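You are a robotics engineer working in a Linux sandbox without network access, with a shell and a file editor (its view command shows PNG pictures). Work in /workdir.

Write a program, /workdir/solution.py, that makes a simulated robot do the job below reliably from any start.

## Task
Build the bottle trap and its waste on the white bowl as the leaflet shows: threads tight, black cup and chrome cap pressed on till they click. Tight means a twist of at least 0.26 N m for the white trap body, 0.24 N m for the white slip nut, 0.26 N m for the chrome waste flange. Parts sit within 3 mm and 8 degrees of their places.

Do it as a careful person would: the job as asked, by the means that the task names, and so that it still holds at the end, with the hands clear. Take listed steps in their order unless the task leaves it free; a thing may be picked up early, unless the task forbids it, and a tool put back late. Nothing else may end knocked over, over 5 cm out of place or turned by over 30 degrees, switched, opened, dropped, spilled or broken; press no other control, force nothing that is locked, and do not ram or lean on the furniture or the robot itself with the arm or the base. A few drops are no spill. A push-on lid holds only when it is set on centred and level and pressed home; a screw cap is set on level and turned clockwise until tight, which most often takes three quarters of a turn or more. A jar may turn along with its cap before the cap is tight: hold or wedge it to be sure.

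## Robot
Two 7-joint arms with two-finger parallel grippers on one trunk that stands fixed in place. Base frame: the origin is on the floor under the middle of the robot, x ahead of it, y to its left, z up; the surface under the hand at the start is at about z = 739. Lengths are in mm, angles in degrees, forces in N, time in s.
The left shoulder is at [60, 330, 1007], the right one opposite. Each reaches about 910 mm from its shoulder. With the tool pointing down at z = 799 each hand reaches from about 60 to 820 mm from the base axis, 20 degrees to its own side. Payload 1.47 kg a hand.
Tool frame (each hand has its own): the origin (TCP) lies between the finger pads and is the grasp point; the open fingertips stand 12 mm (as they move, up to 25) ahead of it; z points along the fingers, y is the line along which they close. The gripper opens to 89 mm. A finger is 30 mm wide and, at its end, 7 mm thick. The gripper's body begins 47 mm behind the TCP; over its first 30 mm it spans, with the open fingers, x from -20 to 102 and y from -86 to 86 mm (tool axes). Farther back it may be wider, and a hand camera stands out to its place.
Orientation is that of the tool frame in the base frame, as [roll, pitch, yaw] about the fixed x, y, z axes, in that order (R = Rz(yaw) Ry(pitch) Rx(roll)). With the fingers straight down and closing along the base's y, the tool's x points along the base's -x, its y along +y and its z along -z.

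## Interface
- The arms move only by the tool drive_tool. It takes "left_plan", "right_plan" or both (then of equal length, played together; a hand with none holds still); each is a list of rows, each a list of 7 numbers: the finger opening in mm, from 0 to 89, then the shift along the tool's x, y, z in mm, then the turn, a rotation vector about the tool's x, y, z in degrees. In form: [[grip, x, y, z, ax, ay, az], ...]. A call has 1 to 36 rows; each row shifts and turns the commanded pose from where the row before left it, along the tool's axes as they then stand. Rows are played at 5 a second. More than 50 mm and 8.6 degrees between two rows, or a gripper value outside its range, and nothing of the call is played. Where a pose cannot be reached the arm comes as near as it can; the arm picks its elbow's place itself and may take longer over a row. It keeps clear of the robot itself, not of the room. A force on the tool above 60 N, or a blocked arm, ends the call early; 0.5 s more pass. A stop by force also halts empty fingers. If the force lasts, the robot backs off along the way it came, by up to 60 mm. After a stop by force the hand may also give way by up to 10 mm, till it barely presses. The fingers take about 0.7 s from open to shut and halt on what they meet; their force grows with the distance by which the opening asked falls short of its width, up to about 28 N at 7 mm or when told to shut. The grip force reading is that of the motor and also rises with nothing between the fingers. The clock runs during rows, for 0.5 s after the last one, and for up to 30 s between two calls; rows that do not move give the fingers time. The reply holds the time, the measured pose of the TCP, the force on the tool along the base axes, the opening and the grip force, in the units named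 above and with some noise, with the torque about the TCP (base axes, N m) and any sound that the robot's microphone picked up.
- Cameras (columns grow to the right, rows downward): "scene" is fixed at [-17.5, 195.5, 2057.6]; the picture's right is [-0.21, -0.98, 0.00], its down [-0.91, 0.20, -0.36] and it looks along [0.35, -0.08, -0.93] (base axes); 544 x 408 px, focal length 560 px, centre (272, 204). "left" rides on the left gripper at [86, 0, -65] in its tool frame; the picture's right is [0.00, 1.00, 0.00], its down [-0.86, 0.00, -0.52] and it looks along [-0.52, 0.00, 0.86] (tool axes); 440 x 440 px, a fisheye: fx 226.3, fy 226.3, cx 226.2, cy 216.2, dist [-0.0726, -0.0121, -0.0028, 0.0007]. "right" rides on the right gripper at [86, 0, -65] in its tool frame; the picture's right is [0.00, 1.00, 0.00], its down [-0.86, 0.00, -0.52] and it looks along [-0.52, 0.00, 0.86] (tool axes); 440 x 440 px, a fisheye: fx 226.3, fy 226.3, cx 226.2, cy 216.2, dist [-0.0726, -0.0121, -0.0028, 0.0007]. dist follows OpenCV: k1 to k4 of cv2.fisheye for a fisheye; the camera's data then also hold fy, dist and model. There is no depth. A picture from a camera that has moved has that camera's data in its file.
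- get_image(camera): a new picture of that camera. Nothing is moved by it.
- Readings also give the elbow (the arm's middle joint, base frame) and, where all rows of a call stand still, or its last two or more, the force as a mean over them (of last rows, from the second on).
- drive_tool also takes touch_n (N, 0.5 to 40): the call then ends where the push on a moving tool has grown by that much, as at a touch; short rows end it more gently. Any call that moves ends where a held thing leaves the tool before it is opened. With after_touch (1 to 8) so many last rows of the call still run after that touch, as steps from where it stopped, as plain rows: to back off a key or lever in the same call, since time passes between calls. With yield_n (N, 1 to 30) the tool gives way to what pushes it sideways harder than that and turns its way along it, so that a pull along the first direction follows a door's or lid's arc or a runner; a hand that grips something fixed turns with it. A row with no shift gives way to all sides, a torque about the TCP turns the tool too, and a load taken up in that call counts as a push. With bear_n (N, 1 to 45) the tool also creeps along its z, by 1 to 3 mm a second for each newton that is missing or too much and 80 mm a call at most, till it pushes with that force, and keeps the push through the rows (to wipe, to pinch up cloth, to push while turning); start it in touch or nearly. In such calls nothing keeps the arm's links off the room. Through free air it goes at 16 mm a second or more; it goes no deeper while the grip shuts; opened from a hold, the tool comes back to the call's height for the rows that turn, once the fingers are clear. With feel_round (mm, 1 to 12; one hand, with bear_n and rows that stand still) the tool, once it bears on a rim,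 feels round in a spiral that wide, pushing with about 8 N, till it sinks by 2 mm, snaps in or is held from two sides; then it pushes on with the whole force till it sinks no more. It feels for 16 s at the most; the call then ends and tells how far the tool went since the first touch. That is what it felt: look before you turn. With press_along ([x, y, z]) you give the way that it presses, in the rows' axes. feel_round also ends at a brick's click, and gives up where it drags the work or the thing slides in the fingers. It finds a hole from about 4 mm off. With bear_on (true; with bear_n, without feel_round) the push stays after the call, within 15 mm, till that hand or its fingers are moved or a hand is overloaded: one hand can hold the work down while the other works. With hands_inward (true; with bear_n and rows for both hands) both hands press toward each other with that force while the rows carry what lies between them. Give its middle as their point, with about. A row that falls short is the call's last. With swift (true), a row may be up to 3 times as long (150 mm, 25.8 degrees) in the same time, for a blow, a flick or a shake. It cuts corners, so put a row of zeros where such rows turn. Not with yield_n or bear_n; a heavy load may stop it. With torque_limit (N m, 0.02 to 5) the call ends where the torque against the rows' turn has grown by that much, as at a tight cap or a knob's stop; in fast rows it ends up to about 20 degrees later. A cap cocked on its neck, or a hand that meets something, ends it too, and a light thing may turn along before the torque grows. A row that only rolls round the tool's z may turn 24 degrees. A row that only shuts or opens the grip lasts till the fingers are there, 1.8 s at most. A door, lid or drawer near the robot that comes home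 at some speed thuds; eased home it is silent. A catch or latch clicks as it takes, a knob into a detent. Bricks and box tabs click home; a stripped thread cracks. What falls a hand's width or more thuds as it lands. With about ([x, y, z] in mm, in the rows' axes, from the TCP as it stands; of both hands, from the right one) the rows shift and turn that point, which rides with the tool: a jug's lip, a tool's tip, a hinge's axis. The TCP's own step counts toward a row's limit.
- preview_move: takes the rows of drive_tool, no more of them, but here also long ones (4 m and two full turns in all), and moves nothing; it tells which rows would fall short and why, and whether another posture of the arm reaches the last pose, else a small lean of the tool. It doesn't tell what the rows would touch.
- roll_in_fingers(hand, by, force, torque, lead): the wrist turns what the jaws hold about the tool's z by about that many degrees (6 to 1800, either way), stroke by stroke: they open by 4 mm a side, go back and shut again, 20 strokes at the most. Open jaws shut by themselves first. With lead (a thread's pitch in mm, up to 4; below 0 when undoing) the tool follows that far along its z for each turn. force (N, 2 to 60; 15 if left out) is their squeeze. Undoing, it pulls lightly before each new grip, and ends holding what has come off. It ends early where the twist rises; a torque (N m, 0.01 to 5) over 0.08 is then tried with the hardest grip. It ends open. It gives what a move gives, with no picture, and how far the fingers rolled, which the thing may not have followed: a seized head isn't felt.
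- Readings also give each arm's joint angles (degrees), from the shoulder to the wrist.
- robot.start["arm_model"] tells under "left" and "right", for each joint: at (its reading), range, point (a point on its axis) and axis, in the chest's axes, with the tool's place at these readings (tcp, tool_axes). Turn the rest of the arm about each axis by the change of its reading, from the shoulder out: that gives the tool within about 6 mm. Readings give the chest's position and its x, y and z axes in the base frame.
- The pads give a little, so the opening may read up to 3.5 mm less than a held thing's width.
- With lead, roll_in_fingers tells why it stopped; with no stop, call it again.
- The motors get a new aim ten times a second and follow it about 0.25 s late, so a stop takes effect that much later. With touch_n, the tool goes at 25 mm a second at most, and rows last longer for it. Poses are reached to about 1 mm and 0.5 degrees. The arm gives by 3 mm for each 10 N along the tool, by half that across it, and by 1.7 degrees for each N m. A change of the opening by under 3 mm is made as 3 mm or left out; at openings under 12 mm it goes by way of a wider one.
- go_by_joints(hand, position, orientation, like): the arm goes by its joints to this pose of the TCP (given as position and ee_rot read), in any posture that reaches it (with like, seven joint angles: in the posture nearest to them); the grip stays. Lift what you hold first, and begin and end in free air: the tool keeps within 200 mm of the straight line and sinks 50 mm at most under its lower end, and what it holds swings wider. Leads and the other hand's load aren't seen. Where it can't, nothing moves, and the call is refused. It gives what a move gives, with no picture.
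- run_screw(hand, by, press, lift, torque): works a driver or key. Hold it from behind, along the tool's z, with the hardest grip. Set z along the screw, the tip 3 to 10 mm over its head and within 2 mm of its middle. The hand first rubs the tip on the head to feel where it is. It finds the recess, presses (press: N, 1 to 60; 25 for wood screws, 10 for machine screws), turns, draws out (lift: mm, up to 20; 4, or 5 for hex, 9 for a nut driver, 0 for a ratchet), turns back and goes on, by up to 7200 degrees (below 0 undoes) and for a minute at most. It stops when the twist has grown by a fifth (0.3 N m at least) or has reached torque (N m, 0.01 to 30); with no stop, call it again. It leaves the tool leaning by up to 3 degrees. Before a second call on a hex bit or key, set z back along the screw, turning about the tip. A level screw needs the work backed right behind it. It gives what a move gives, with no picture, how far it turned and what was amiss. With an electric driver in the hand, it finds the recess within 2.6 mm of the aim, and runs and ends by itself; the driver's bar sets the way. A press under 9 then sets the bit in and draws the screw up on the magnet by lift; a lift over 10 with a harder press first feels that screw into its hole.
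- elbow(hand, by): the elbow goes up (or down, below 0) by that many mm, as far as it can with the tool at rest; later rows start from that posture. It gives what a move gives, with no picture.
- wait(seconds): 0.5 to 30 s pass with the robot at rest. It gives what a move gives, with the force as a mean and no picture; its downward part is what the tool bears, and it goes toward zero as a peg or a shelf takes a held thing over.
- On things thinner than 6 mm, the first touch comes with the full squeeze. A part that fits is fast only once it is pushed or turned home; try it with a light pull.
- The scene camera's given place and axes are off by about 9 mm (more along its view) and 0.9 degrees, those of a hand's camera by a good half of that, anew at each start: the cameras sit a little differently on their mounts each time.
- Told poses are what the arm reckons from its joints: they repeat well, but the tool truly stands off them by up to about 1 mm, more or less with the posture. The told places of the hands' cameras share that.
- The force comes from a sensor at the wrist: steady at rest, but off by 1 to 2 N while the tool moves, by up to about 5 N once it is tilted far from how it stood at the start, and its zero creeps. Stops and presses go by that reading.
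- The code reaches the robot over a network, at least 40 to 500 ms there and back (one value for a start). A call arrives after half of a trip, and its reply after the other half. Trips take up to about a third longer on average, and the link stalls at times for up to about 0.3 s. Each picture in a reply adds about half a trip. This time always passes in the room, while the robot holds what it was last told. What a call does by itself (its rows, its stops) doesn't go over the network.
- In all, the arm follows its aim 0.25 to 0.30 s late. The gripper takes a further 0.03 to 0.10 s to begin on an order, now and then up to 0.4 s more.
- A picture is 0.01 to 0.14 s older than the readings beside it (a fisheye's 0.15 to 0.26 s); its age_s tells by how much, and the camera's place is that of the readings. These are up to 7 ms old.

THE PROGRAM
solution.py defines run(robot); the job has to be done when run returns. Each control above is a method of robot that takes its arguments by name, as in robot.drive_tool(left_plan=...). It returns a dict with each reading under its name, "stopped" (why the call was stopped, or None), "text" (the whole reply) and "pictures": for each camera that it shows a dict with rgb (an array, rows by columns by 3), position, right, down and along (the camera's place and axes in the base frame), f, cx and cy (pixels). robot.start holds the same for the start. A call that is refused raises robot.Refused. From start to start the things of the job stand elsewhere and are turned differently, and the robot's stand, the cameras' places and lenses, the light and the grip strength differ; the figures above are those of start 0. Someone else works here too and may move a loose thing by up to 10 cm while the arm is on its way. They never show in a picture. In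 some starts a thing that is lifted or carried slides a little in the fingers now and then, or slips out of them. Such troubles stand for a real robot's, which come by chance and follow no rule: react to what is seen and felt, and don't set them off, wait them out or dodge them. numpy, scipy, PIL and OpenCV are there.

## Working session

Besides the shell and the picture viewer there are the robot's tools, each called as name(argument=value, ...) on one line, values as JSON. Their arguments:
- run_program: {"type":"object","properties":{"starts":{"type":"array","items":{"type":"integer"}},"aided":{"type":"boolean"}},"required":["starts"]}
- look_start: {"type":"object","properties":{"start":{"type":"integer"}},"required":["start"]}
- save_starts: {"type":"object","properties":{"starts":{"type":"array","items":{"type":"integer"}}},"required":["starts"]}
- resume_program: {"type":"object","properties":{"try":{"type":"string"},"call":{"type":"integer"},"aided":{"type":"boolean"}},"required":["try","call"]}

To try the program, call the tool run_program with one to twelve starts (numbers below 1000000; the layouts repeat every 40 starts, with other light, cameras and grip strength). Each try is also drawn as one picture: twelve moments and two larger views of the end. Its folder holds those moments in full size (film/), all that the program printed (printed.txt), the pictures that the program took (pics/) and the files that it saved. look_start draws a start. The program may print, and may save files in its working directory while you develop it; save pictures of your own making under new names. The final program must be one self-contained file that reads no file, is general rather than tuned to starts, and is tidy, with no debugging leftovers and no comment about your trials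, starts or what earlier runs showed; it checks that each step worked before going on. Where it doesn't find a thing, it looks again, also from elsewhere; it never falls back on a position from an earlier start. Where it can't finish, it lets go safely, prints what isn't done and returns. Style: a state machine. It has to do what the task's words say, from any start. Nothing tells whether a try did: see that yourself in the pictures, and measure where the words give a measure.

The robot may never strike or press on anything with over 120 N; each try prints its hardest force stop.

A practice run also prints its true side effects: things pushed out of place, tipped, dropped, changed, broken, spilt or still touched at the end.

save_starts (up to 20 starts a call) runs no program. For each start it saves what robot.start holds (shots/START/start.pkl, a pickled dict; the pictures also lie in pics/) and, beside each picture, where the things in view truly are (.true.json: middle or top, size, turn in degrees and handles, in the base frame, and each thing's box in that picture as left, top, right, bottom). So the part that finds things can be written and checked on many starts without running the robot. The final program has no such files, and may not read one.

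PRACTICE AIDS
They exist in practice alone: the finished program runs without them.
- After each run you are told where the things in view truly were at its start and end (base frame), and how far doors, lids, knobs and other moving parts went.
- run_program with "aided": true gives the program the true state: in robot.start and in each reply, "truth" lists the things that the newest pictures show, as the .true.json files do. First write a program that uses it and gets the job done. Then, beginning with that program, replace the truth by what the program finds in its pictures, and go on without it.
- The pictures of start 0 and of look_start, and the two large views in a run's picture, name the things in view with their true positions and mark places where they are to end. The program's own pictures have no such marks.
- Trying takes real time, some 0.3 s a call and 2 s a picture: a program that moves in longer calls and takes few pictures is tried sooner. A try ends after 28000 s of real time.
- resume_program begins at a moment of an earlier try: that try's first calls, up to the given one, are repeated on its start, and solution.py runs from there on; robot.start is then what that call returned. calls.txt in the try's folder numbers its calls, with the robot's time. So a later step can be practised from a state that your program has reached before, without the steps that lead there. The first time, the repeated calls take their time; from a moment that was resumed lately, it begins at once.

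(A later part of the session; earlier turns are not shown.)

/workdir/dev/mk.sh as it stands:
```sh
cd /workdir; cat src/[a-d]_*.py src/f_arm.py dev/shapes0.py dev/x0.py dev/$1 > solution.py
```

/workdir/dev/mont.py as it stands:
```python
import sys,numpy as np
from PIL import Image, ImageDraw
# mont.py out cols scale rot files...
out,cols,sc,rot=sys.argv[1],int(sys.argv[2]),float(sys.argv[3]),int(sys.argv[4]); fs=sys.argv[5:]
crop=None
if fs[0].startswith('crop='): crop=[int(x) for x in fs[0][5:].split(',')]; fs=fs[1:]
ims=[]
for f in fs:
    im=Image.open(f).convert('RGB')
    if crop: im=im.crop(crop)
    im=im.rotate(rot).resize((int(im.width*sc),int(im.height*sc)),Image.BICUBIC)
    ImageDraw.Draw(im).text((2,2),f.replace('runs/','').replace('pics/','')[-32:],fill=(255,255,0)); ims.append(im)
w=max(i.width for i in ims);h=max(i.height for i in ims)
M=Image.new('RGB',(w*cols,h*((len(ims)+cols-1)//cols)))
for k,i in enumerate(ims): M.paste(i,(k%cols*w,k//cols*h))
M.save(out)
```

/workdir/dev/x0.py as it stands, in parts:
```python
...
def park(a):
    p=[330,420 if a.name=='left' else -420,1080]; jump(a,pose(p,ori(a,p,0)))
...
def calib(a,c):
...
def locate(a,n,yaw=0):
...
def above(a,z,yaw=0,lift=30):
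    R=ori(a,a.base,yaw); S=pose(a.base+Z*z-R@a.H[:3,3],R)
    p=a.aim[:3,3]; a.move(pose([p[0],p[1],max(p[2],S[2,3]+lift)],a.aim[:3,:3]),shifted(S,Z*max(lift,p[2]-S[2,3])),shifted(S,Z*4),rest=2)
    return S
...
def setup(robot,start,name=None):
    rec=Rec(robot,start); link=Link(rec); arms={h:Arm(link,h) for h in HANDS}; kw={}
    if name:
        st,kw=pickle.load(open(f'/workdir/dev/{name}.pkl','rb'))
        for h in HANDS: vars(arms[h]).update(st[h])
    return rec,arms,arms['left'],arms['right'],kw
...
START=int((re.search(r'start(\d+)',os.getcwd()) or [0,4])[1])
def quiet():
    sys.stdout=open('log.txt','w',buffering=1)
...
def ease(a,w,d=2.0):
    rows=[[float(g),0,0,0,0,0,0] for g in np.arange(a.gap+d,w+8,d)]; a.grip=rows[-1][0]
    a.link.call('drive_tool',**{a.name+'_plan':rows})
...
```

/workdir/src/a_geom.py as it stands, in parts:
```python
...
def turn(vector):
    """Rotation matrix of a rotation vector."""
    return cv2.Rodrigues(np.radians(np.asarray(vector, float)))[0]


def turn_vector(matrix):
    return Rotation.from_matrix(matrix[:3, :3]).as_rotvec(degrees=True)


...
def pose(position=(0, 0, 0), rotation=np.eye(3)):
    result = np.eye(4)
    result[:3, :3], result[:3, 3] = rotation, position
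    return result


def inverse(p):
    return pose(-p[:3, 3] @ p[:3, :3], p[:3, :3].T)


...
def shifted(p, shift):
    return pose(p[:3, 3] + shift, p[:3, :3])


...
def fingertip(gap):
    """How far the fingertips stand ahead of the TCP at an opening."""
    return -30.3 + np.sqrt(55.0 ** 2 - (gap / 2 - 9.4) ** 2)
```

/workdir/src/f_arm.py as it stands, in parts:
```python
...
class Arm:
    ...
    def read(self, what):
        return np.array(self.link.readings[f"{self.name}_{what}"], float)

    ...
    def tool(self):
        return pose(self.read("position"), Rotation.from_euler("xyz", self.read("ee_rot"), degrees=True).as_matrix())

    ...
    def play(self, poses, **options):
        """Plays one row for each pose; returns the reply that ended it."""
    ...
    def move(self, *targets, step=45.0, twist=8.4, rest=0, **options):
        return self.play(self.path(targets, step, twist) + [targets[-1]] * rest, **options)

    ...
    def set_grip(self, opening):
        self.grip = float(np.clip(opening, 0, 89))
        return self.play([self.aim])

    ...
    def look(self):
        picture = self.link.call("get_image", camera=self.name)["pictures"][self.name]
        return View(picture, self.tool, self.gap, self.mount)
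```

run_program(starts=[164,44,84,124], aided=true)

```text
start 164: the program ran to its end; ended at 290 s after 178 calls; force stops 0; side effects: none; picture: runs/014_start164/film.png
truly, at the start (base frame, mm): green bowl seal middle [615.0, 60.0, 756.0], turned 135.0 degrees; grey inlet pipe middle [547.0, -109.0, 799.0], turned -69.0 degrees; blue cone washer middle [371.0, 266.0, 756.0], turned -57.0 degrees; yellow basin gasket middle [373.0, -126.0, 757.0], turned 146.0 degrees; teal hair catcher middle [392.0, -222.0, 773.0], turned -165.0 degrees; white trap body middle [544.0, 228.0, 776.0], turned -43.0 degrees; white slip nut middle [348.0, -42.0, 761.0], turned -105.0 degrees; black waste cup middle [568.0, -322.0, 774.0], turned 61.0 degrees; chrome waste flange middle [464.0, -309.0, 767.0], turned -160.0 degrees; chrome waste cap middle [493.0, -206.0, 761.0], turned 85.0 degrees; white trap bowl middle [532.0, -13.0, 779.0], turned -89.0 degrees; trap parts board middle [487.0, -13.0, 755.0], turned -89.0 degrees
truly, at the end (base frame, mm): grey inlet pipe middle [532.0, -13.0, 920.0], turned -64.0 degrees; blue cone washer middle [532.0, -12.0, 881.0], turned -85.0 degrees; yellow basin gasket middle [374.0, -126.0, 757.0], turned 146.0 degrees; teal hair catcher middle [392.0, -222.0, 773.0], turned -165.0 degrees; white trap body middle [539.0, -24.0, 838.0], turned -58.0 degrees; white slip nut middle [349.0, -42.0, 761.0], turned -105.0 degrees; black waste cup middle [568.0, -322.0, 774.0], turned 61.0 degrees; chrome waste flange middle [464.0, -309.0, 767.0], turned -160.0 degrees; chrome waste cap middle [493.0, -207.0, 761.0], turned 85.0 degrees; white trap bowl middle [532.0, -12.0, 779.0], turned 108.0 degrees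; trap parts board middle [487.0, -14.0, 755.0], turned -89.0 degrees; trap leaflet middle [787.0, -21.0, 875.0], turned -88.0 degrees

start 44: the program ran to its end; ended at 256 s after 171 calls; force stops 0; side effects: none; picture: runs/014_start44/film.png
truly, at the start (base frame, mm): green bowl seal middle [615.0, 60.0, 756.0], turned 135.0 degrees; grey inlet pipe middle [547.0, -109.0, 799.0], turned -69.0 degrees; blue cone washer middle [371.0, 266.0, 756.0], turned -57.0 degrees; yellow basin gasket middle [373.0, -126.0, 757.0], turned 146.0 degrees; teal hair catcher middle [392.0, -222.0, 773.0], turned -165.0 degrees; white trap body middle [544.0, 231.0, 776.0], turned -42.0 degrees; white slip nut middle [348.0, -42.0, 761.0], turned -105.0 degrees; black waste cup middle [568.0, -322.0, 774.0], turned 61.0 degrees; chrome waste flange middle [464.0, -309.0, 767.0], turned -160.0 degrees; chrome waste cap middle [493.0, -206.0, 761.0], turned 85.0 degrees; white trap bowl middle [532.0, -13.0, 779.0], turned -89.0 degrees; trap parts board middle [487.0, -13.0, 755.0], turned -89.0 degrees
truly, at the end (base frame, mm): grey inlet pipe middle [532.0, -12.0, 925.0], turned -63.0 degrees; blue cone washer middle [532.0, -13.0, 883.0], turned -86.0 degrees; yellow basin gasket middle [373.0, -126.0, 757.0], turned 146.0 degrees; teal hair catcher middle [392.0, -222.0, 773.0], turned -165.0 degrees; white trap body middle [535.0, -26.0, 839.0], turned -75.0 degrees; white slip nut middle [348.0, -42.0, 761.0], turned -105.0 degrees; black waste cup middle [568.0, -322.0, 774.0], turned 61.0 degrees; chrome waste flange middle [464.0, -309.0, 767.0], turned -160.0 degrees; chrome waste cap middle [493.0, -206.0, 761.0], turned 85.0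 degrees; white trap bowl middle [531.0, -13.0, 779.0], turned -134.0 degrees; trap parts board middle [487.0, -13.0, 755.0], turned -89.0 degrees; trap leaflet middle [787.0, -21.0, 875.0], turned -88.0 degrees

start 84: the program ran to its end; ended at 216 s after 157 calls; force stops 0; side effects: none; picture: runs/014_start84/film.png
truly, at the start (base frame, mm): green bowl seal middle [615.0, 60.0, 756.0], turned 135.0 degrees; grey inlet pipe middle [547.0, -109.0, 799.0], turned -69.0 degrees; blue cone washer middle [371.0, 266.0, 756.0], turned -57.0 degrees; yellow basin gasket middle [373.0, -126.0, 757.0], turned 146.0 degrees; teal hair catcher middle [392.0, -222.0, 773.0], turned -165.0 degrees; white trap body middle [543.0, 230.0, 776.0], turned -42.0 degrees; white slip nut middle [348.0, -42.0, 761.0], turned -105.0 degrees; black waste cup middle [568.0, -322.0, 774.0], turned 61.0 degrees; chrome waste flange middle [464.0, -309.0, 767.0], turned -160.0 degrees; chrome waste cap middle [493.0, -206.0, 761.0], turned 85.0 degrees; white trap bowl middle [532.0, -13.0, 779.0], turned -89.0 degrees; trap parts board middle [487.0, -13.0, 755.0], turned -89.0 degrees; trap leaflet middle [787.0, -21.0, 875.0], turned -88.0 degrees
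truly, at the end (base frame, mm): grey inlet pipe middle [531.0, -13.0, 922.0], turned -67.0 degrees; blue cone washer middle [452.0, 238.0, 756.0], turned -56.0 degrees; yellow basin gasket middle [373.0, -126.0, 757.0], turned 146.0 degrees; teal hair catcher middle [392.0, -222.0, 773.0], turned -165.0 degrees; white trap body middle [539.0, -1.0, 843.0], turned 59.0 degrees; white slip nut middle [348.0, -42.0, 761.0], turned -105.0 degrees; black waste cup middle [568.0, -322.0, 774.0], turned 61.0 degrees; chrome waste flange middle [464.0, -309.0, 767.0], turned -160.0 degrees; chrome waste cap middle [493.0, -206.0, 761.0], turned 85.0 degrees; white trap bowl middle [532.0, -13.0, 779.0], turned -129.0 degrees; trap parts board middle [487.0, -13.0, 755.0], turned -89.0 degrees; trap leaflet middle [787.0, -21.0, 875.0], turned -88.0 degrees

start 124: the program ran to its end; ended at 257 s after 178 calls; force stops 0; side effects: none; picture: runs/014_start124/film.png
truly, at the start (base frame, mm): green bowl seal middle [615.0, 60.0, 756.0], turned 135.0 degrees; grey inlet pipe middle [547.0, -109.0, 799.0], turned -69.0 degrees; blue cone washer middle [371.0, 266.0, 756.0], turned -57.0 degrees; yellow basin gasket middle [373.0, -126.0, 757.0], turned 146.0 degrees; teal hair catcher middle [392.0, -222.0, 773.0], turned -165.0 degrees; white trap body middle [543.0, 230.0, 776.0], turned -42.0 degrees; white slip nut middle [348.0, -42.0, 761.0], turned -105.0 degrees; black waste cup middle [568.0, -322.0, 774.0], turned 61.0 degrees; chrome waste flange middle [464.0, -309.0, 767.0], turned -160.0 degrees; chrome waste cap middle [493.0, -206.0, 761.0], turned 85.0 degrees; white trap bowl middle [532.0, -13.0, 779.0], turned -89.0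 degrees; trap parts board middle [487.0, -13.0, 755.0], turned -89.0 degrees; trap leaflet middle [787.0, -21.0, 875.0], turned -88.0 degrees
truly, at the end (base frame, mm): green bowl seal middle [616.0, 61.0, 756.0], turned 135.0 degrees; grey inlet pipe middle [532.0, -12.0, 921.0], turned -64.0 degrees; blue cone washer middle [533.0, -12.0, 966.0], turned -84.0 degrees; yellow basin gasket middle [373.0, -126.0, 757.0], turned 146.0 degrees; teal hair catcher middle [392.0, -222.0, 773.0], turned -165.0 degrees; white trap body middle [543.0, -3.0, 837.0], turned 40.0 degrees; white slip nut middle [348.0, -42.0, 761.0], turned -105.0 degrees; black waste cup middle [568.0, -322.0, 774.0], turned 61.0 degrees; chrome waste flange middle [464.0, -309.0, 767.0], turned -160.0 degrees; chrome waste cap middle [493.0, -206.0, 761.0], turned 85.0 degrees; white trap bowl middle [532.0, -12.0, 779.0], turned -169.0 degrees; trap parts board middle [487.0, -13.0, 755.0], turned -89.0 degrees; trap leaflet middle [787.0, -21.0, 875.0], turned -88.0 degrees
```

```bash
cd /workdir; cat > dev/lg.sh <<'EOF'
# compact log view: lg.sh file
sed -E -e 's/white trap //; s/true /t:/; s/ +/ /g; s/\.0([],  ])/\1/g; s/\[ /[/g' -e 's/ drive_tool \[.stopped in row/ stop/; s/ \((left|right) hand\)//; s/the force on the tool changed by as much as was asked.*/touch/' "$1" | grep -v -E "^(calib|locate|DUMP)" | cut -c1-${2:-140}
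EOF
sh dev/lg.sh runs/014_start164/log.txt
```

```text
36 grasp [614.2 60. 777.7] yaw -26.2 F [-0.2 0.3 2.4] T [-0.01 0. 0.01] gap 32.5 1.0
 t:green bowl seal [532, -13, 813] 125 0 [808, 818]
41 z=57.1 [531.5 -13. 835. ] yaw -36.1 F [0. -0.3 0. ] T [0.04 -0.01 0.02] gap 58.9 0.1
 t:green bowl seal [532, -13, 810] 125 0 [806, 815]
 # 47 stop 5: touch
46 z=54.8 [531.9 -13.1 838.9] yaw -36.1 F [0. -0.3 0.4] T [0.04 0. 0.01] gap 37.6 0.0
47 push 8 z=52.7 [531.3 -12.5 836.8] yaw -36.1 F [0.5 -0.6 5. ] T [0.01 -0.03 0.01] gap 37.6 0.2
48 push 16 z=50.3 [530.7 -12.5 834.4] yaw -36.1 F [0.9 -0.7 10.1] T [-0.05 -0.04 0.01] gap 38 0.1
49 push 25 z=49.8 [530.9 -12.6 833.9] yaw -36.1 F [-1.6 1. 22.3] T [0.08 0.08 0.01] gap 39.2 3.7
50 z=50.6 [531.5 -13. 834.7] yaw -36 F [0. 0. 2.4] T [0.03 0.03 0. ] gap 37.6 0.4
 # 52 stop 2: the held thing left the tool; the commanded pose is now the measured one']
 t:green bowl seal [531, -12, 806] 125 0 [801, 810]
 t:bowl [532, -12, 779] -89 0 [751, 807]
64 grasp [500.6 202.3 784.5] yaw 46.1 F [-0.5 -0.7 0.3] T [0.04 -0.07 0.02] gap 41.2 27.9
inhand body [62.26 0.53 65.17] -> [62.23 -0.04 65.37] [0.48 0.38 0.36] 0.87
 # 71 stop 7: touch
70 z=57.8 [520.8 -14.6 898.7] yaw -169.9 F [-0.4 -0.3 -0.1] T [-0.01 0.05 0.03] gap 41.2 27.7
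 t:body [532, 1, 845] 90 0 [803, 887]
 t:green bowl seal [531, -13, 806] 126 0 [801, 810]
78 stroke [531.8 -12.7 894.7] yaw 113.9 F [0. -0.3 8.5] T [0. -0.1 0.01] gap 42 27.9
79 turned 288 [530.8 -12.8 892.7] yaw -173.8 F [0.7 -0.8 6.5] T [-0.01 -0.05 0.04] gap 42 27.3
 t:body [518, -8, 843] 162 0 [801, 885]
 t:bowl [531, -13, 779] -105 0 [751, 807]
85 stroke [532.1 -13.4 893.8] yaw 113.9 F [-0.2 0. 6.7] T [0. 0.08 0. ] gap 42 28.1
86 turned 288 [531.5 -13.3 892.5] yaw -173.7 F [1.1 -0.1 4.9] T [-0.04 -0.09 0.03] gap 42 27.6
 t:body [524, -24, 842] -126 0 [799, 884]
 t:bowl [532, -13, 779] 171 0 [751, 807]
92 stroke [532. -14.1 895.3] yaw 113.9 F [0. -0.1 6.3] T [0. 0.08 0. ] gap 41.6 27.5
93 turned 288 [532.3 -13.4 893.6] yaw -173.9 F [0.6 -0.4 4.8] T [-0.05 0.05 0.06] gap 41.6 27.9
 t:body [540, -24, 840] -54 0 [798, 882]
 t:bowl [532, -13, 779] 129 0 [751, 807]
99 stroke [532.8 -14. 897.8] yaw 114.1 F [0.1 -0.2 5.7] T [0.05 -0.12 0.01] gap 41.2 27.7
100 turned 288 [532.6 -13.2 896.2] yaw -173.8 F [-0.1 0.9 5.9] T [0.13 0.17 0.03] gap 41.2 27.9
 t:body [544, -9, 838] 19 1 [796, 881]
 t:bowl [532, -13, 779] 112 1 [751, 808]
106 press 20 [531.6 -18.6 908.7] yaw 114 F [-5.3 -1.9 25.7] T [0.26 0.19 0.07] gap 0 22.3
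107 [532.2 -17.5 909.2] yaw 108 F [-5.7 -0.8 26.9] T [0.22 0.2 0.09] gap 0 22.3
108 [531.9 -17.3 909.2] yaw 102.1 F [-5.5 -0.3 26.3] T [0.16 0.17 0.07] gap 0 22.0
109 [532.5 -17.6 909.3] yaw 95.9 F [-5.4 -0.6 26.3] T [0.2 0.13 0.06] gap 0 22.2
110 [532.5 -17.1 909.3] yaw 89.8 F [-5.2 -0.4 26.4] T [0.17 0.1 0.06] gap 0 22.3
111 [532.4 -16.5 909.2] yaw 84.1 F [-5.1 1.1 26.5] T [0.21 0.12 0.07] gap 0 22.1
 t:body [559, -16, 838] -10 10 [789, 887]
 t:bowl [536, -13, 783] 111 10 [749, 817]
113 press 30 [532.2 -17. 909.3] yaw 83.9 F [-6.2 0.9 35.4] T [0.28 0.18 0.07] gap 0 21.6
114 [532.4 -16.8 909.3] yaw 78.4 F [-6.4 1.4 35.5] T [0.26 0.11 0.06] gap 0 22.0
115 [532.4 -16.8 909.3] yaw 72.4 F [-6.4 1.7 35.5] T [0.23 0.05 0.06] gap 0 21.4
116 [532.7 -16.6 909.3] yaw 66.2 F [-6.2 1.8 36. ] T [0.2 0.06 0.07] gap 0 21.9
117 [533.1 -15.7 909.1] yaw 60.2 F [-5.6 2.6 35.1] T [0.19 0.01 0.06] gap 0 22.0
118 [533.4 -15.6 909.1] yaw 54.1 F [-5.1 2.9 35.5] T [0.17 0.07 0.07] gap 0 22.6
 t:body [556, -29, 838] -39 11 [787, 888]
 t:bowl [536, -14, 783] 109 11 [748, 818]
120 press 40 [533.4 -16. 909.1] yaw 54.2 F [-6.4 3.4 44.5] T [0.2 0.08 0.06] gap 0 22.4
121 [533.9 -15.4 909.3] yaw 48.4 F [-6.4 3.8 44.6] T [0.16 0.06 0.07] gap 0 22.3
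122 [533.2 -16. 909.1] yaw 42 F [-6.4 3.7 45. ] T [0.19 0.1 0.04] gap 0 22.5
123 [533.8 -14.8 909.1] yaw 36.4 F [-5.8 3.9 43.6] T [0.17 0.08 0.11] gap 0 21.8
124 [533.6 -14.6 909. ] yaw 30.4 F [-6.5 5.4 45.7] T [0.14 0.13 0.16] gap 0 21.9
125 [534.3 -15.1 909.2] yaw 24.4 F [-6.2 4.9 45.3] T [0.08 0.11 0.07] gap 0 22.0
 t:body [550, -35, 838] -58 11 [787, 888]
 t:bowl [535, -15, 783] 107 11 [749, 817]
127 unloaded [534.5 -15.7 909.6] yaw 24 F [-1.3 1.1 9.9] T [0.01 -0.02 0.01] gap 0 21.9
seetop body [-0.33 0.52 44.37] [0.19 0.31 128.37] 0.55
142 grasp [547.1 -109.4 850. ] yaw -42 F [-0.1 -0.1 0.2] T [0.04 -0.02 0. ] gap 31.6 27.3
inhand grey inlet pipe [0.31 0.07 99.05] -> [0.09 0.06 99.37] [-0.02 0.85 0. ] 0.84
 # 149 stop 7: touch
148 seat z=124.5 [532.7 -13.7 975.1] yaw -36.2 F [0. -0.1 0.6] T [0.03 -0.01 0.01] gap 31.6 27.5
 t:grey inlet pipe [533, -14, 924] -64 0 [876, 972]
150 push 10 z=123.2 [533.1 -13.1 973.8] yaw -36.3 F [-0.1 -0.3 7.3] T [0.01 -0.07 -0.01] gap 31.6 27.6
151 push 20 z=120.2 [532.2 -13.3 970.8] yaw -36.3 F [0.3 -0.6 13.3] T [-0.03 -0.08 0. ] gap 31.6 27.7
152 z=120.4 [532.5 -13.5 971. ] yaw -36.3 F [-0.3 -0.3 0.2] T [0.11 -0.01 0. ] gap 31.6 26.9
seetop grey inlet pipe [0.25 0.03 120.45] [1.26 -0.36 215.44] 0.84
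 t:grey inlet pipe [532, -13, 920] -64 1 [872, 967]
169 grasp [371.9 265.6 777.5] yaw -11.7 F [-0.1 -0.1 0.1] T [0.02 -0.01 0. ] gap 27.6 4.3
 t:blue cone washer [533, -14, 972] -81 0 [967, 977]
175 z=216 [532.6 -14. 993.6] yaw -35.9 F [-0.1 0. -0.1] T [0.01 -0.01 0. ] gap 47.6 0.1
 t:blue cone washer [532, -12, 881] -85 0 [877, 886]
 t:blue cone washer [532, -12, 881] -85 0 [877, 886]
 t:grey inlet pipe [532, -13, 920] -64 1 [872, 967]
```

```bash
cd /workdir && for s in 44 84; do echo == $s; sh dev/lg.sh runs/014_start$s/log.txt | grep -v -E "stroke|t:bowl" | head -46; done
```

```text
== 44
36 grasp [614.5 59.7 778. ] yaw -25.7 F [1.8 -0.2 2. ] T [0.12 0. -0.02] gap 30.9 2.1
 t:green bowl seal [532, -12, 812] 125 0 [808, 817]
41 z=56.8 [532.1 -12.3 834.5] yaw -35.9 F [0.2 -0.5 0.1] T [0.07 0.02 0. ] gap 58.5 0.1
 t:green bowl seal [532, -12, 810] 125 1 [805, 815]
 # 47 stop 5: touch
46 z=54.9 [532.1 -13. 839. ] yaw -35.9 F [0.1 -0.4 1. ] T [0.07 0.06 -0.01] gap 37.7 0.1
47 push 8 z=54.3 [531.8 -13. 838.4] yaw -35.9 F [0.7 -1.5 6.8] T [-0.08 0.08 0. ] gap 37.7 1.0
48 push 16 z=53.5 [532.1 -12.3 837.6] yaw -35.9 F [1.2 -1.3 12.3] T [0.09 0.01 0. ] gap 38.1 1.4
49 push 25 z=52 [531.7 -12.5 836.1] yaw -35.8 F [0.5 0. 19.8] T [0.08 0.02 0. ] gap 38.8 3.2
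50 z=52.8 [531.9 -12.6 836.9] yaw -35.8 F [0. -0.1 2.3] T [0.01 0.02 0. ] gap 37.7 0.0
 t:green bowl seal [532, -12, 808] 125 0 [803, 813]
64 grasp [501.1 203.5 784.5] yaw 48.2 F [0.2 -0.5 -0.2] T [0. 0.01 -0.02] gap 41.1 27.4
inhand body [62.3 0.02 65.49] -> [62.17 0.1 65.53] [0.47 0.84 0.37] 0.83
 # 71 stop 13: touch
70 z=52.1 [521. -8.9 892.9] yaw 158.9 F [-0.6 -0.5 -0.4] T [0. -0.08 0.09] gap 41.1 28.2
 t:body [540, -1, 845] 59 0 [803, 887]
 t:green bowl seal [533, -12, 808] 125 0 [803, 813]
79 turned 288 [531.4 -13. 892.6] yaw -173.8 F [0.2 -0.9 5. ] T [-0.04 -0.08 0.01] gap 41.1 27.4
 t:body [523, -2, 843] 131 0 [801, 885]
86 turned 288 [531.8 -12.5 891.9] yaw -174.1 F [0.6 -1.2 4.9] T [0.05 0.08 0. ] gap 41.5 28.4
 t:body [519, -18, 841] -158 0 [799, 883]
 # 94 stop 27: the torque grew by the amount asked; the commanded pose is now the measured one']
93 turned 203 [531.6 -12.5 893.4] yaw -88.7 F [-0.2 -0.6 0.2] T [0.01 0.13 -0.05] gap 42.2 28.4
 t:body [545, -13, 840] -1 0 [797, 882]
99 press 20 [532.9 -12.5 893.2] yaw 114.2 F [-0.8 -0.4 17.5] T [0.08 0.08 -0.01] gap 42.2 27.5
100 [532.5 -12.5 891.4] yaw 108.3 F [0.4 -0.9 14.2] T [0.09 0. 0.1 ] gap 42.2 28.1
101 [532. -12.4 890.5] yaw 102.6 F [0.6 -1.6 13.8] T [0.08 0.01 0.08] gap 42.2 27.8
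102 [532.1 -12.4 889.1] yaw 96.2 F [-0.1 -0.5 12.4] T [0.07 0.08 0.09] gap 41.5 28.1
103 [531.8 -11.9 888.2] yaw 90.4 F [0.8 -1.2 11.1] T [0.09 0.03 0.12] gap 41.1 26.9
104 [531.4 -11.9 888.2] yaw 84.6 F [0.2 -1.1 11. ] T [0.13 0.05 0.13] gap 41.1 26.6
 t:body [544, -16, 839] -18 0 [797, 882]
106 press 30 [531.3 -12.2 888.1] yaw 84.2 F [0.2 -0.9 18.3] T [0.1 0.08 -0.01] gap 41.1 26.3
107 [531. -11.9 886.7] yaw 78.6 F [0.8 -0.9 16.7] T [0.06 0.05 0.23] gap 41.1 27.4
108 [531.3 -12.1 886.7] yaw 72.8 F [0.7 -0.5 16.6] T [0.07 0.02 0.19] gap 41.1 26.5
109 [531.2 -11.8 886.7] yaw 66.4 F [1. -1.2 16.4] T [0.01 0. 0.13] gap 41.1 26.5
110 [531.1 -12. 886.7] yaw 60.7 F [1.3 -1.6 16.4] T [0. 0. 0.21] gap 41.1 26.9
111 [531.5 -12.4 886.6] yaw 54.8 F [1.9 -1.7 16.1] T [-0.14 -0.01 0.22] gap 41.1 26.3
 t:body [541, -23, 839] -45 0 [797, 881]
113 press 40 [531.4 -12.1 886.5] yaw 54.2 F [1.4 -0.9 24.9] T [0.03 0.04 -0.01] gap 41.1 26.6
114 [531.7 -11.8 883.5] yaw 48.4 F [2.8 -2.6 20.5] T [-0.01 -0.05 0.19] gap 41.1 27.2
115 [531.8 -11.8 883.5] yaw 42.7 F [2.6 -2.3 20.7] T [-0.02 -0.07 0.1 ] gap 41.1 27.0
116 [531.7 -11.8 883.5] yaw 36.8 F [2.8 -2.7 20.6] T [-0.03 -0.08 0.22] gap 41.1 26.5
117 [531.7 -12.1 883.4] yaw 30.7 F [3.3 -2.8 20.4] T [-0.06 -0.08 0.25] gap 41.5 27.9
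118 [531.8 -12.3 883.3] yaw 24.8 F [3.4 -2.9 20.4] T [-0.04 0. 0.2 ] gap 41.5 27.4
 t:body [535, -26, 839] -74 0 [797, 882]
120 unloaded [532.6 -12.6 892.8] yaw 24.2 F [0.4 -0.3 0.1] T [0.05 0.07 -0.01] gap 41.5 27.4
== 84
36 grasp [615.5 60.8 777.3] yaw -26.1 F [0.2 -0.9 1.4] T [-0.02 -0.02 -0.01] gap 35.7 1.8
 t:green bowl seal [533, -12, 811] 125 0 [807, 816]
41 z=57 [533.1 -12.1 834.9] yaw -36 F [0. 0. 0.3] T [0.01 0.01 0. ] gap 59.7 0.0
 t:green bowl seal [533, -10, 813] 127 50 [782, 843]
 # 47 stop 4: touch
46 z=57.9 [534. -11.8 842.3] yaw -35.9 F [0.8 1.3 2.3] T [0.15 -0.11 0. ] gap 38.1 1.6
47 push 8 z=51.8 [531.2 -11.6 836.2] yaw -35.9 F [0.4 0.9 1.9] T [0.04 -0.08 0. ] gap 38.1 0.9
48 push 16 z=47.2 [532.8 -9. 831.6] yaw -35.6 F [0.2 3.2 12.8] T [0.26 -0.01 -0.02] gap 38.4 3.0
49 push 25 z=44.2 [537.7 -4.3 828.6] yaw -35.3 F [4.9 7.8 20.1] T [0.46 -0.32 0.01] gap 37.2 6.6
50 z=47.5 [534.3 -11.8 831.9] yaw -35.7 F [0.1 3. 7.7] T [0.17 0. 0.01] gap 38.1 0.8
 t:green bowl seal [535, -9, 811] 116 38 [786, 837]
64 grasp [501.3 203. 784.8] yaw 47.9 F [-0.2 -0.8 -0.1] T [0.11 -0.02 0.05] gap 41.1 27.4
inhand body [62.09 0.34 66.08] -> [62.62 -1.05 65.85] [0.24 0.43 -0.54] 0.83
 # 71 stop 10: touch
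70 z=55.9 [528.8 -2.7 897.7] yaw 114.7 F [-0.5 -0.1 -0.1] T [0.06 -0.01 0.06] gap 41.1 28.4
 t:body [548, -9, 849] 17 4 [804, 894]
 t:green bowl seal [535, -9, 809] 111 21 [792, 826]
 # 80 stop 30: the torque grew by the amount asked; the commanded pose is now the measured one']
79 turned 223 [532.7 -11.4 889.8] yaw -109 F [0.9 -1.4 0.6] T [-0.06 -0.13 -0.03] gap 41.1 27.1
 t:body [521, -3, 844] 152 2 [801, 888]
85 press 20 [532. -12.7 888.9] yaw 114.1 F [-1.1 -0.5 16.4] T [0. 0.05 0.06] gap 41.7 27.7
86 [532.1 -12.5 888.8] yaw 108 F [-0.9 -0.4 16.5] T [0.03 0.02 0.02] gap 41.7 27.9
87 [532.1 -12.6 888.7] yaw 102 F [-0.8 -0.9 15.7] T [-0.03 0.05 0.05] gap 41.7 28.1
88 [532.1 -12.5 888.6] yaw 96.1 F [-0.4 -0.8 16.3] T [0.08 0.09 0.03] gap 41.7 27.9
89 [532.3 -12.5 888.5] yaw 90.1 F [-0.4 -1.2 15.8] T [0.04 0.03 0.02] gap 41.7 27.5
90 [532.2 -12.5 888.5] yaw 83.9 F [-0.1 -1.1 15.1] T [0.12 0.05 0.02] gap 41.7 27.3
 t:body [525, -1, 843] 121 0 [801, 885]
92 press 30 [532.2 -12.7 888.4] yaw 84 F [-0.3 1.3 23.6] T [0. -0.1 0.02] gap 41.7 27.6
93 [532.2 -12.6 888.1] yaw 78.1 F [-0.3 0. 23.5] T [0.06 0.06 0.03] gap 41.7 28.1
94 [532.2 -12.7 888. ] yaw 71.8 F [0.2 0.4 22.7] T [0.02 0.02 0.01] gap 41.7 28.2
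95 [532.3 -12.6 888. ] yaw 66 F [-0.2 -0.7 23.1] T [0.05 -0.03 -0.03] gap 41.7 28.0
96 [532.1 -12.6 888. ] yaw 59.9 F [1.1 -0.7 22.8] T [0.02 0.02 0.05] gap 41.7 28.3
97 [532.2 -12.8 888.1] yaw 54.1 F [-1.1 1. 23.6] T [-0.09 -0.07 0.02] gap 41.7 27.6
 t:body [531, 1, 843] 91 0 [801, 885]
99 press 40 [532.3 -12.7 887.9] yaw 54.1 F [-1.1 0.4 32. ] T [0.08 0.04 0.02] gap 41.7 28.0
100 [532.6 -12.8 887.4] yaw 48.2 F [-0.1 -0.3 30.7] T [0.08 -0.04 0.01] gap 41.7 27.9
101 [532.6 -12.7 887.3] yaw 42.1 F [0.2 -0.6 30.2] T [0. -0.06 0.02] gap 41.7 27.9
102 [532.3 -12.8 887.5] yaw 36.1 F [0.3 -0.7 30.4] T [-0.02 0.02 0.03] gap 41.7 28.1
103 [532.5 -12.8 887.5] yaw 30.3 F [-0.9 0.6 30.8] T [0.07 -0.08 0.03] gap 41.7 28.4
104 [532.5 -12.8 887.4] yaw 24 F [-1.1 0.3 31.1] T [0.03 0.05 0.02] gap 41.7 27.8
 t:body [538, -1, 843] 60 0 [801, 885]
106 unloaded [532.9 -12.3 889. ] yaw 24 F [0.2 -0.6 0.1] T [-0.05 -0.01 -0.01] gap 41.7 28.2
seetop body [-0.19 -0.3 49.83] [-0.86 0.05 133.83] 0.56
121 grasp [546.9 -109.1 851.2] yaw -41.9 F [0. -0.6 0.2] T [-0.02 0.01 0. ] gap 31.5 27.9
inhand grey inlet pipe [1.06 -0.33 99.63] -> [-0.99 -0.62 102.69] [0.15 1.17 -0. ] 0.84
 # 128 stop 8: touch
```

```bash
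cd /workdir && ls runs/011_start4/pics | grep png | tr '\n' ' '; ls runs/014_start84/pics | grep png | tr '\n' ' '; A=runs/013_start164/pics; B=runs/011_start4/pics; C=runs/014_start84/pics; python3 dev/mont.py dev/v.png 3 1.6 0 crop=80,150,370,380 $A/049_left.png $A/052_left.png $A/063_left.png $(ls $B/*left.png | sed -n '5,7p') $(ls $C/*left.png | sed -n '9,11p')
```

```text
035_left.png 039_left.png 041_left.png 050_left.png 056_left.png 060_left.png 065_left.png 067_left.png 081_left.png 087_left.png 112_left.png 000_left.png 000_right.png 000_scene.png 005_right.png 007_right.png 010_right.png 012_right.png 014_right.png 021_left.png 023_left.png 026_left.png 028_left.png 030_left.png 037_left.png 039_left.png 049_left.png 053_left.png 064_left.png 068_left.png 071_left.png 083_left.png 089_left.png 099_left.png 111_left.png 119_left.png 127_left.png 134_left.png 136_left.png 140_left.png 142_left.png 150_left.png 153_right.png 161_left.png 163_left.png 164_right.png 169_left.png 171_left.png 180_left.png 181_right.png 183_right.png 185_left.png 
```

View /workdir/dev/v.png

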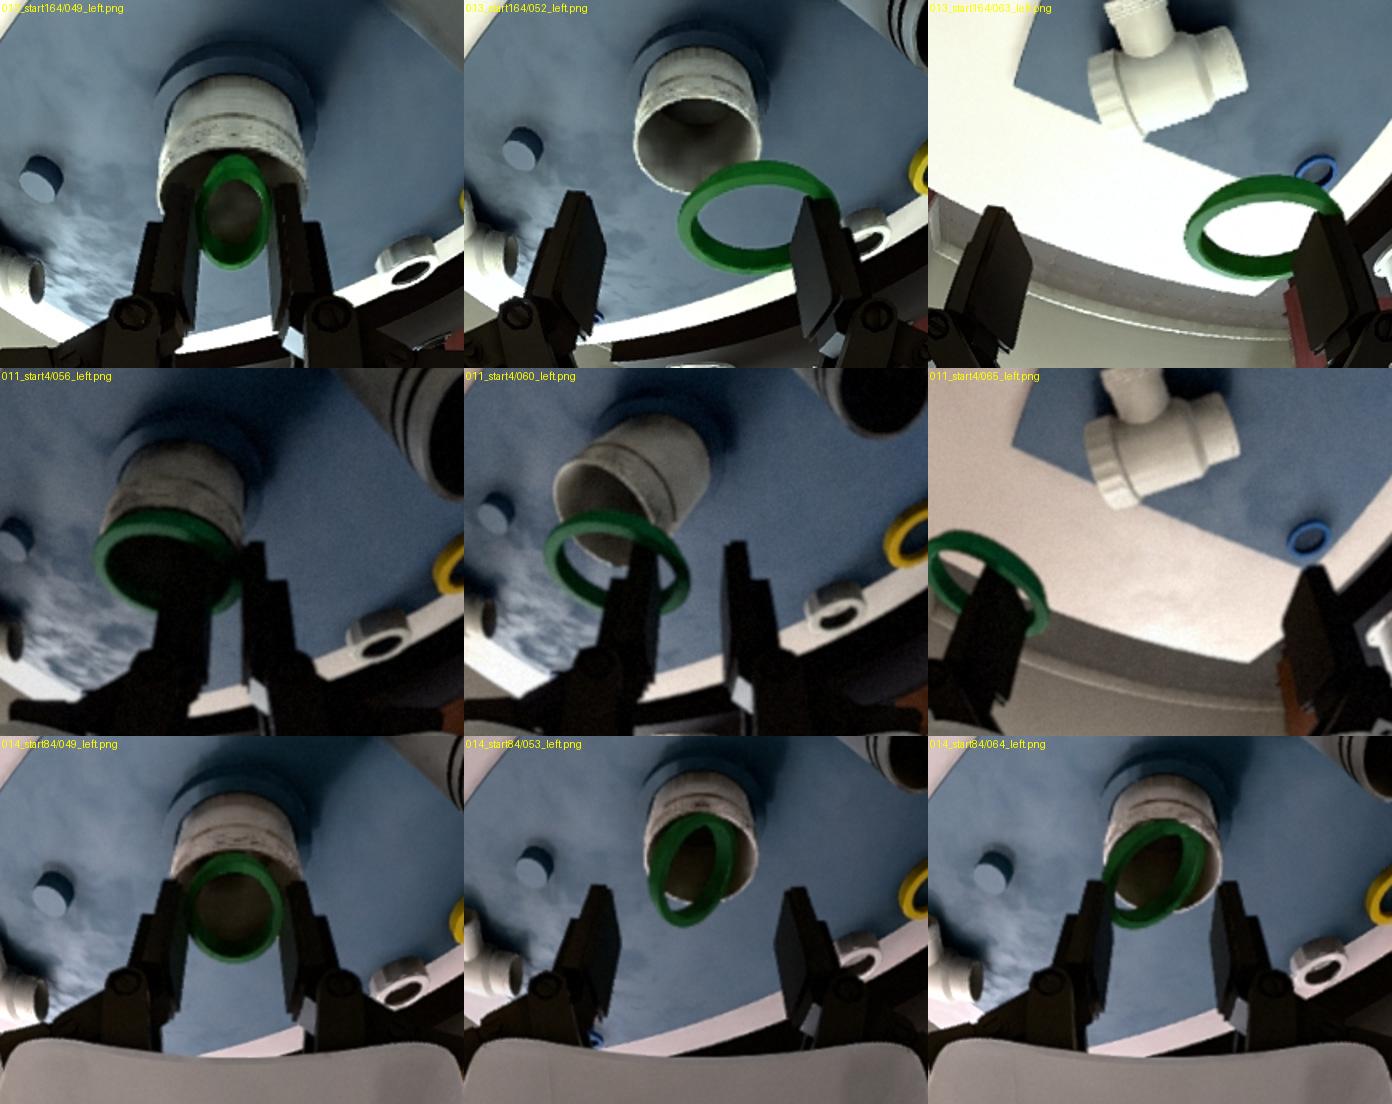

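```bash
cd /workdir && cat > dev/e11.py <<'EOF'
def run(robot):
    quiet(); rec,arms,L,R,_=setup(robot,4); v=START//40%6
    c=np.array(rec.T['white trap bowl']['centre'])-Z*28
    park(R); calib(L,c)
    if v==0:
        for dz,rot,kw in ((.04,0,{}),(.04,4,{}),(.1,-4,{}),(.1,4,dict(torque_limit=.2)),(.14,-4.04,{})):
            L.play([L.aim@pose(Z*dz*i,turn(Z*rot*i)) for i in range(1,37)],**kw); d=inverse(L.aim)@L.tool; print('rows',dz,rot,kw,d[:3,3],turn_vector(d))
    n='green bowl seal'; P=locate(L,n); Rr=L.aim[:3,:3]
    def st(tag):
        L.look(); t=rec.T[n]; print('   ',tag,'gap',L.gap,L.read('finger_force'),'F',L.read('contact_force'),'tip %.1f'%(L.tool[2,3]-fingertip(L.gap)),'ring',(np.array(t['centre'])-[*L.tool[:2,3],4.5]).round(1),t['tilt']); return t
    g,depth,h,step=((17,1,0,0),(19,1,0,0),(31,1,1,3),(31,3.5,6,3),(0,1,6,3),(31,1,6,40))[v]
    for k in range(7):
        print('try',k)
        if step==0:
            G=pose(P[:3,3]+Z*(25+depth),Rr); L.move(shifted(G,Z*20)); L.set_grip(0); L.move(G,step=10,rest=1); L.set_grip(g)
        else:
            G=pose(P[:3,3]+Z*(22.5+depth+(1.2 if k else 0)),Rr); L.move(shifted(G,Z*20)); L.set_grip(62); L.move(G,step=10,rest=1); L.grip=g; L.move(shifted(G,Z*1.5),rest=3)
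        st('grasp'); L.H=inverse(L.tool)@P
        L.move(shifted(G,Z*(25 if k else 130)),step=30); 
        S=above(L,56,lift=20); Rr=S[:3,:3]; L.move(shifted(S,Z*h),rest=1); st('above')
        if step==0: L.set_grip(0)
        else:
            if k<2 and step<5:
                for _ in range(4): L.set_grip(L.gap+3.2); st('step')
            if step<5: ease(L,52,3.1)
            else: L.set_grip(62)
        st('open'); L.move(shifted(L.aim,Z*25),rest=1); t=st('up')
        if t['tilt']>8 or abs(t['centre'][2]-L.base[2]-58)>4 or rec.T['white trap bowl']['tilt']>2: break
        P=pose(L.base+Z*54.7)
EOF
sh dev/mk.sh e11.py
```

```text
(no output)
```

run_program(starts=[244,44,84,124,164,204], aided=true)

```text
start 244: the program ran to its end; ended at 141 s after 114 calls; force stops 0; side effects: none; picture: runs/015_start244/film.png
truly, at the start (base frame, mm): green bowl seal middle [615.0, 60.0, 756.0], turned 135.0 degrees; grey inlet pipe middle [547.0, -109.0, 799.0], turned -69.0 degrees; blue cone washer middle [371.0, 266.0, 756.0], turned -57.0 degrees; yellow basin gasket middle [373.0, -126.0, 757.0], turned 146.0 degrees; teal hair catcher middle [392.0, -222.0, 773.0], turned -165.0 degrees; white trap body middle [545.0, 229.0, 776.0], turned -44.0 degrees; white slip nut middle [348.0, -42.0, 761.0], turned -105.0 degrees; black waste cup middle [568.0, -322.0, 774.0], turned 61.0 degrees; chrome waste flange middle [464.0, -309.0, 767.0], turned -160.0 degrees; chrome waste cap middle [493.0, -206.0, 761.0], turned 85.0 degrees; white trap bowl middle [532.0, -13.0, 779.0], turned -89.0 degrees; trap parts board middle [487.0, -13.0, 755.0], turned -89.0 degrees; trap leaflet middle [787.0, -21.0, 875.0], turned -88.0 degrees
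truly, at the end (base frame, mm): green bowl seal middle [532.0, -13.0, 809.0], turned 123.0 degrees; grey inlet pipe middle [547.0, -109.0, 799.0], turned -69.0 degrees; blue cone washer middle [371.0, 266.0, 756.0], turned -57.0 degrees; yellow basin gasket middle [373.0, -126.0, 757.0], turned 146.0 degrees; teal hair catcher middle [392.0, -222.0, 773.0], turned -165.0 degrees; white trap body middle [545.0, 229.0, 776.0], turned -44.0 degrees; white slip nut middle [348.0, -42.0, 761.0], turned -105.0 degrees; black waste cup middle [568.0, -322.0, 774.0], turned 61.0 degrees; chrome waste flange middle [464.0, -309.0, 767.0], turned -160.0 degrees; chrome waste cap middle [493.0, -206.0, 761.0], turned 85.0 degrees; white trap bowl middle [532.0, -13.0, 779.0], turned -87.0 degrees; trap parts board middle [487.0, -13.0, 755.0], turned -89.0 degrees; trap leaflet middle [787.0, -21.0, 875.0], turned -88.0 degrees

start 44: the program ran to its end; ended at 103 s after 109 calls; force stops 0; side effects: none; picture: runs/015_start44/film.png
truly, at the start (base frame, mm): green bowl seal middle [615.0, 60.0, 756.0], turned 135.0 degrees; grey inlet pipe middle [547.0, -109.0, 799.0], turned -69.0 degrees; blue cone washer middle [371.0, 266.0, 756.0], turned -57.0 degrees; yellow basin gasket middle [373.0, -126.0, 757.0], turned 146.0 degrees; teal hair catcher middle [392.0, -222.0, 773.0], turned -165.0 degrees; white trap body middle [544.0, 231.0, 776.0], turned -42.0 degrees; white slip nut middle [348.0, -42.0, 761.0], turned -105.0 degrees; black waste cup middle [568.0, -322.0, 774.0], turned 61.0 degrees; chrome waste flange middle [464.0, -309.0, 767.0], turned -160.0 degrees; chrome waste cap middle [493.0, -206.0, 761.0], turned 85.0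 degrees; white trap bowl middle [532.0, -13.0, 779.0], turned -89.0 degrees; trap parts board middle [487.0, -13.0, 755.0], turned -89.0 degrees
truly, at the end (base frame, mm): green bowl seal middle [533.0, -13.0, 809.0], turned 121.0 degrees; grey inlet pipe middle [547.0, -109.0, 799.0], turned -69.0 degrees; blue cone washer middle [371.0, 266.0, 756.0], turned -57.0 degrees; yellow basin gasket middle [373.0, -126.0, 757.0], turned 146.0 degrees; teal hair catcher middle [392.0, -222.0, 773.0], turned -165.0 degrees; white trap body middle [544.0, 231.0, 776.0], turned -42.0 degrees; white slip nut middle [348.0, -42.0, 761.0], turned -105.0 degrees; black waste cup middle [568.0, -322.0, 774.0], turned 61.0 degrees; chrome waste flange middle [464.0, -309.0, 767.0], turned -160.0 degrees; chrome waste cap middle [493.0, -206.0, 761.0], turned 85.0 degrees; white trap bowl middle [532.0, -13.0, 779.0], turned -90.0 degrees; trap parts board middle [487.0, -13.0, 755.0], turned -89.0 degrees; trap leaflet middle [787.0, -21.0, 875.0], turned -88.0 degrees

start 84: the program ran to its end; ended at 43 s after 39 calls; force stops 0; side effects: none; picture: runs/015_start84/film.png
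truly, at the start (base frame, mm): green bowl seal middle [615.0, 60.0, 756.0], turned 135.0 degrees; grey inlet pipe middle [547.0, -109.0, 799.0], turned -69.0 degrees; blue cone washer middle [371.0, 266.0, 756.0], turned -57.0 degrees; yellow basin gasket middle [373.0, -126.0, 757.0], turned 146.0 degrees; teal hair catcher middle [392.0, -222.0, 773.0], turned -165.0 degrees; white trap body middle [543.0, 230.0, 776.0], turned -42.0 degrees; white slip nut middle [348.0, -42.0, 761.0], turned -105.0 degrees; black waste cup middle [568.0, -322.0, 774.0], turned 61.0 degrees; chrome waste flange middle [464.0, -309.0, 767.0], turned -160.0 degrees; chrome waste cap middle [493.0, -206.0, 761.0], turned 85.0 degrees; white trap bowl middle [532.0, -13.0, 779.0], turned -89.0 degrees; trap parts board middle [487.0, -13.0, 755.0], turned -89.0 degrees; trap leaflet middle [787.0, -21.0, 875.0], turned -88.0 degrees
truly, at the end (base frame, mm): green bowl seal middle [533.0, -10.0, 809.0], turned 128.0 degrees; grey inlet pipe middle [547.0, -109.0, 799.0], turned -69.0 degrees; blue cone washer middle [371.0, 266.0, 756.0], turned -57.0 degrees; yellow basin gasket middle [373.0, -126.0, 757.0], turned 146.0 degrees; teal hair catcher middle [392.0, -222.0, 773.0], turned -165.0 degrees; white trap body middle [543.0, 230.0, 776.0], turned -42.0 degrees; white slip nut middle [348.0, -42.0, 761.0], turned -105.0 degrees; black waste cup middle [568.0, -322.0, 774.0], turned 61.0 degrees; chrome waste flange middle [464.0, -309.0, 767.0], turned -160.0 degrees; chrome waste cap middle [493.0, -206.0, 761.0], turned 85.0 degrees; white trap bowl middle [532.0, -12.0, 779.0], turned -89.0 degrees; trap parts board middle [487.0, -13.0, 755.0], turned -89.0 degrees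; trap leaflet middle [787.0, -21.0, 875.0], turned -88.0 degrees

start 124: the program ran to its end; ended at 120 s after 125 calls; force stops 0; side effects: none; picture: runs/015_start124/film.png
truly, at the start (base frame, mm): green bowl seal middle [615.0, 60.0, 756.0], turned 135.0 degrees; grey inlet pipe middle [547.0, -109.0, 799.0], turned -69.0 degrees; blue cone washer middle [371.0, 266.0, 756.0], turned -57.0 degrees; yellow basin gasket middle [373.0, -126.0, 757.0], turned 146.0 degrees; teal hair catcher middle [392.0, -222.0, 773.0], turned -165.0 degrees; white trap body middle [543.0, 230.0, 776.0], turned -42.0 degrees; white slip nut middle [348.0, -42.0, 761.0], turned -105.0 degrees; black waste cup middle [568.0, -322.0, 774.0], turned 61.0 degrees; chrome waste flange middle [464.0, -309.0, 767.0], turned -160.0 degrees; chrome waste cap middle [493.0, -206.0, 761.0], turned 85.0 degrees; white trap bowl middle [532.0, -13.0, 779.0], turned -89.0 degrees; trap parts board middle [487.0, -13.0, 755.0], turned -89.0 degrees; trap leaflet middle [787.0, -21.0, 875.0], turned -88.0 degrees
truly, at the end (base frame, mm): green bowl seal middle [532.0, -13.0, 808.0], turned 124.0 degrees; grey inlet pipe middle [547.0, -109.0, 799.0], turned -69.0 degrees; blue cone washer middle [372.0, 266.0, 756.0], turned -57.0 degrees; yellow basin gasket middle [373.0, -126.0, 757.0], turned 146.0 degrees; teal hair catcher middle [392.0, -222.0, 773.0], turned -165.0 degrees; white trap body middle [543.0, 230.0, 776.0], turned -42.0 degrees; white slip nut middle [348.0, -42.0, 761.0], turned -105.0 degrees; black waste cup middle [568.0, -322.0, 774.0], turned 61.0 degrees; chrome waste flange middle [464.0, -309.0, 767.0], turned -160.0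 degrees; chrome waste cap middle [493.0, -206.0, 761.0], turned 85.0 degrees; white trap bowl middle [532.0, -13.0, 779.0], turned -89.0 degrees; trap parts board middle [487.0, -13.0, 755.0], turned -89.0 degrees; trap leaflet middle [787.0, -21.0, 875.0], turned -88.0 degrees

start 164: the program ran to its end; ended at 44 s after 39 calls; force stops 0; side effects: tr seal is still touched; picture: runs/015_start164/film.png
truly, at the start (base frame, mm): green bowl seal middle [615.0, 60.0, 756.0], turned 135.0 degrees; grey inlet pipe middle [547.0, -109.0, 799.0], turned -69.0 degrees; blue cone washer middle [371.0, 266.0, 756.0], turned -57.0 degrees; yellow basin gasket middle [373.0, -126.0, 757.0], turned 146.0 degrees; teal hair catcher middle [392.0, -222.0, 773.0], turned -165.0 degrees; white trap body middle [544.0, 228.0, 776.0], turned -43.0 degrees; white slip nut middle [348.0, -42.0, 761.0], turned -105.0 degrees; black waste cup middle [568.0, -322.0, 774.0], turned 61.0 degrees; chrome waste flange middle [464.0, -309.0, 767.0], turned -160.0 degrees; chrome waste cap middle [493.0, -206.0, 761.0], turned 85.0 degrees; white trap bowl middle [532.0, -13.0, 779.0], turned -89.0 degrees; trap parts board middle [487.0, -13.0, 755.0], turned -89.0 degrees
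truly, at the end (base frame, mm): green bowl seal middle [542.0, 2.0, 840.0], turned 124.0 degrees; grey inlet pipe middle [547.0, -109.0, 799.0], turned -69.0 degrees; blue cone washer middle [372.0, 266.0, 756.0], turned -57.0 degrees; yellow basin gasket middle [373.0, -126.0, 757.0], turned 146.0 degrees; teal hair catcher middle [392.0, -222.0, 773.0], turned -165.0 degrees; white trap body middle [544.0, 228.0, 776.0], turned -43.0 degrees; white slip nut middle [348.0, -42.0, 761.0], turned -105.0 degrees; black waste cup middle [568.0, -322.0, 774.0], turned 61.0 degrees; chrome waste flange middle [464.0, -309.0, 767.0], turned -160.0 degrees; chrome waste cap middle [493.0, -206.0, 761.0], turned 85.0 degrees; white trap bowl middle [532.0, -13.0, 779.0], turned -92.0 degrees; trap parts board middle [487.0, -13.0, 755.0], turned -89.0 degrees; trap leaflet middle [787.0, -21.0, 875.0], turned -88.0 degrees

start 204: the program ran to its end; ended at 47 s after 31 calls; force stops 0; side effects: none; picture: runs/015_start204/film.png
truly, at the start (base frame, mm): green bowl seal middle [615.0, 60.0, 756.0], turned 135.0 degrees; grey inlet pipe middle [547.0, -109.0, 799.0], turned -69.0 degrees; blue cone washer middle [371.0, 266.0, 756.0], turned -57.0 degrees; yellow basin gasket middle [373.0, -126.0, 757.0], turned 146.0 degrees; teal hair catcher middle [392.0, -222.0, 773.0], turned -165.0 degrees; white trap body middle [543.0, 230.0, 776.0], turned -42.0 degrees; white slip nut middle [348.0, -42.0, 761.0], turned -105.0 degrees; black waste cup middle [568.0, -322.0, 774.0], turned 61.0 degrees; chrome waste flange middle [464.0, -309.0, 767.0], turned -160.0 degrees; chrome waste cap middle [493.0, -206.0, 761.0], turned 85.0 degrees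; white trap bowl middle [532.0, -13.0, 779.0], turned -89.0 degrees; trap parts board middle [487.0, -13.0, 755.0], turned -89.0 degrees; trap leaflet middle [787.0, -21.0, 875.0], turned -88.0 degrees
truly, at the end (base frame, mm): green bowl seal middle [617.0, 56.0, 756.0], turned 136.0 degrees; grey inlet pipe middle [547.0, -109.0, 799.0], turned -69.0 degrees; blue cone washer middle [371.0, 266.0, 756.0], turned -57.0 degrees; yellow basin gasket middle [373.0, -126.0, 757.0], turned 146.0 degrees; teal hair catcher middle [392.0, -222.0, 773.0], turned -165.0 degrees; white trap body middle [543.0, 230.0, 776.0], turned -42.0 degrees; white slip nut middle [348.0, -42.0, 761.0], turned -105.0 degrees; black waste cup middle [568.0, -322.0, 774.0], turned 61.0 degrees; chrome waste flange middle [464.0, -309.0, 767.0], turned -160.0 degrees; chrome waste cap middle [493.0, -206.0, 761.0], turned 85.0 degrees; white trap bowl middle [532.0, -13.0, 779.0], turned -89.0 degrees; trap parts board middle [487.0, -13.0, 755.0], turned -89.0 degrees; trap leaflet middle [787.0, -21.0, 875.0], turned -88.0 degrees
```

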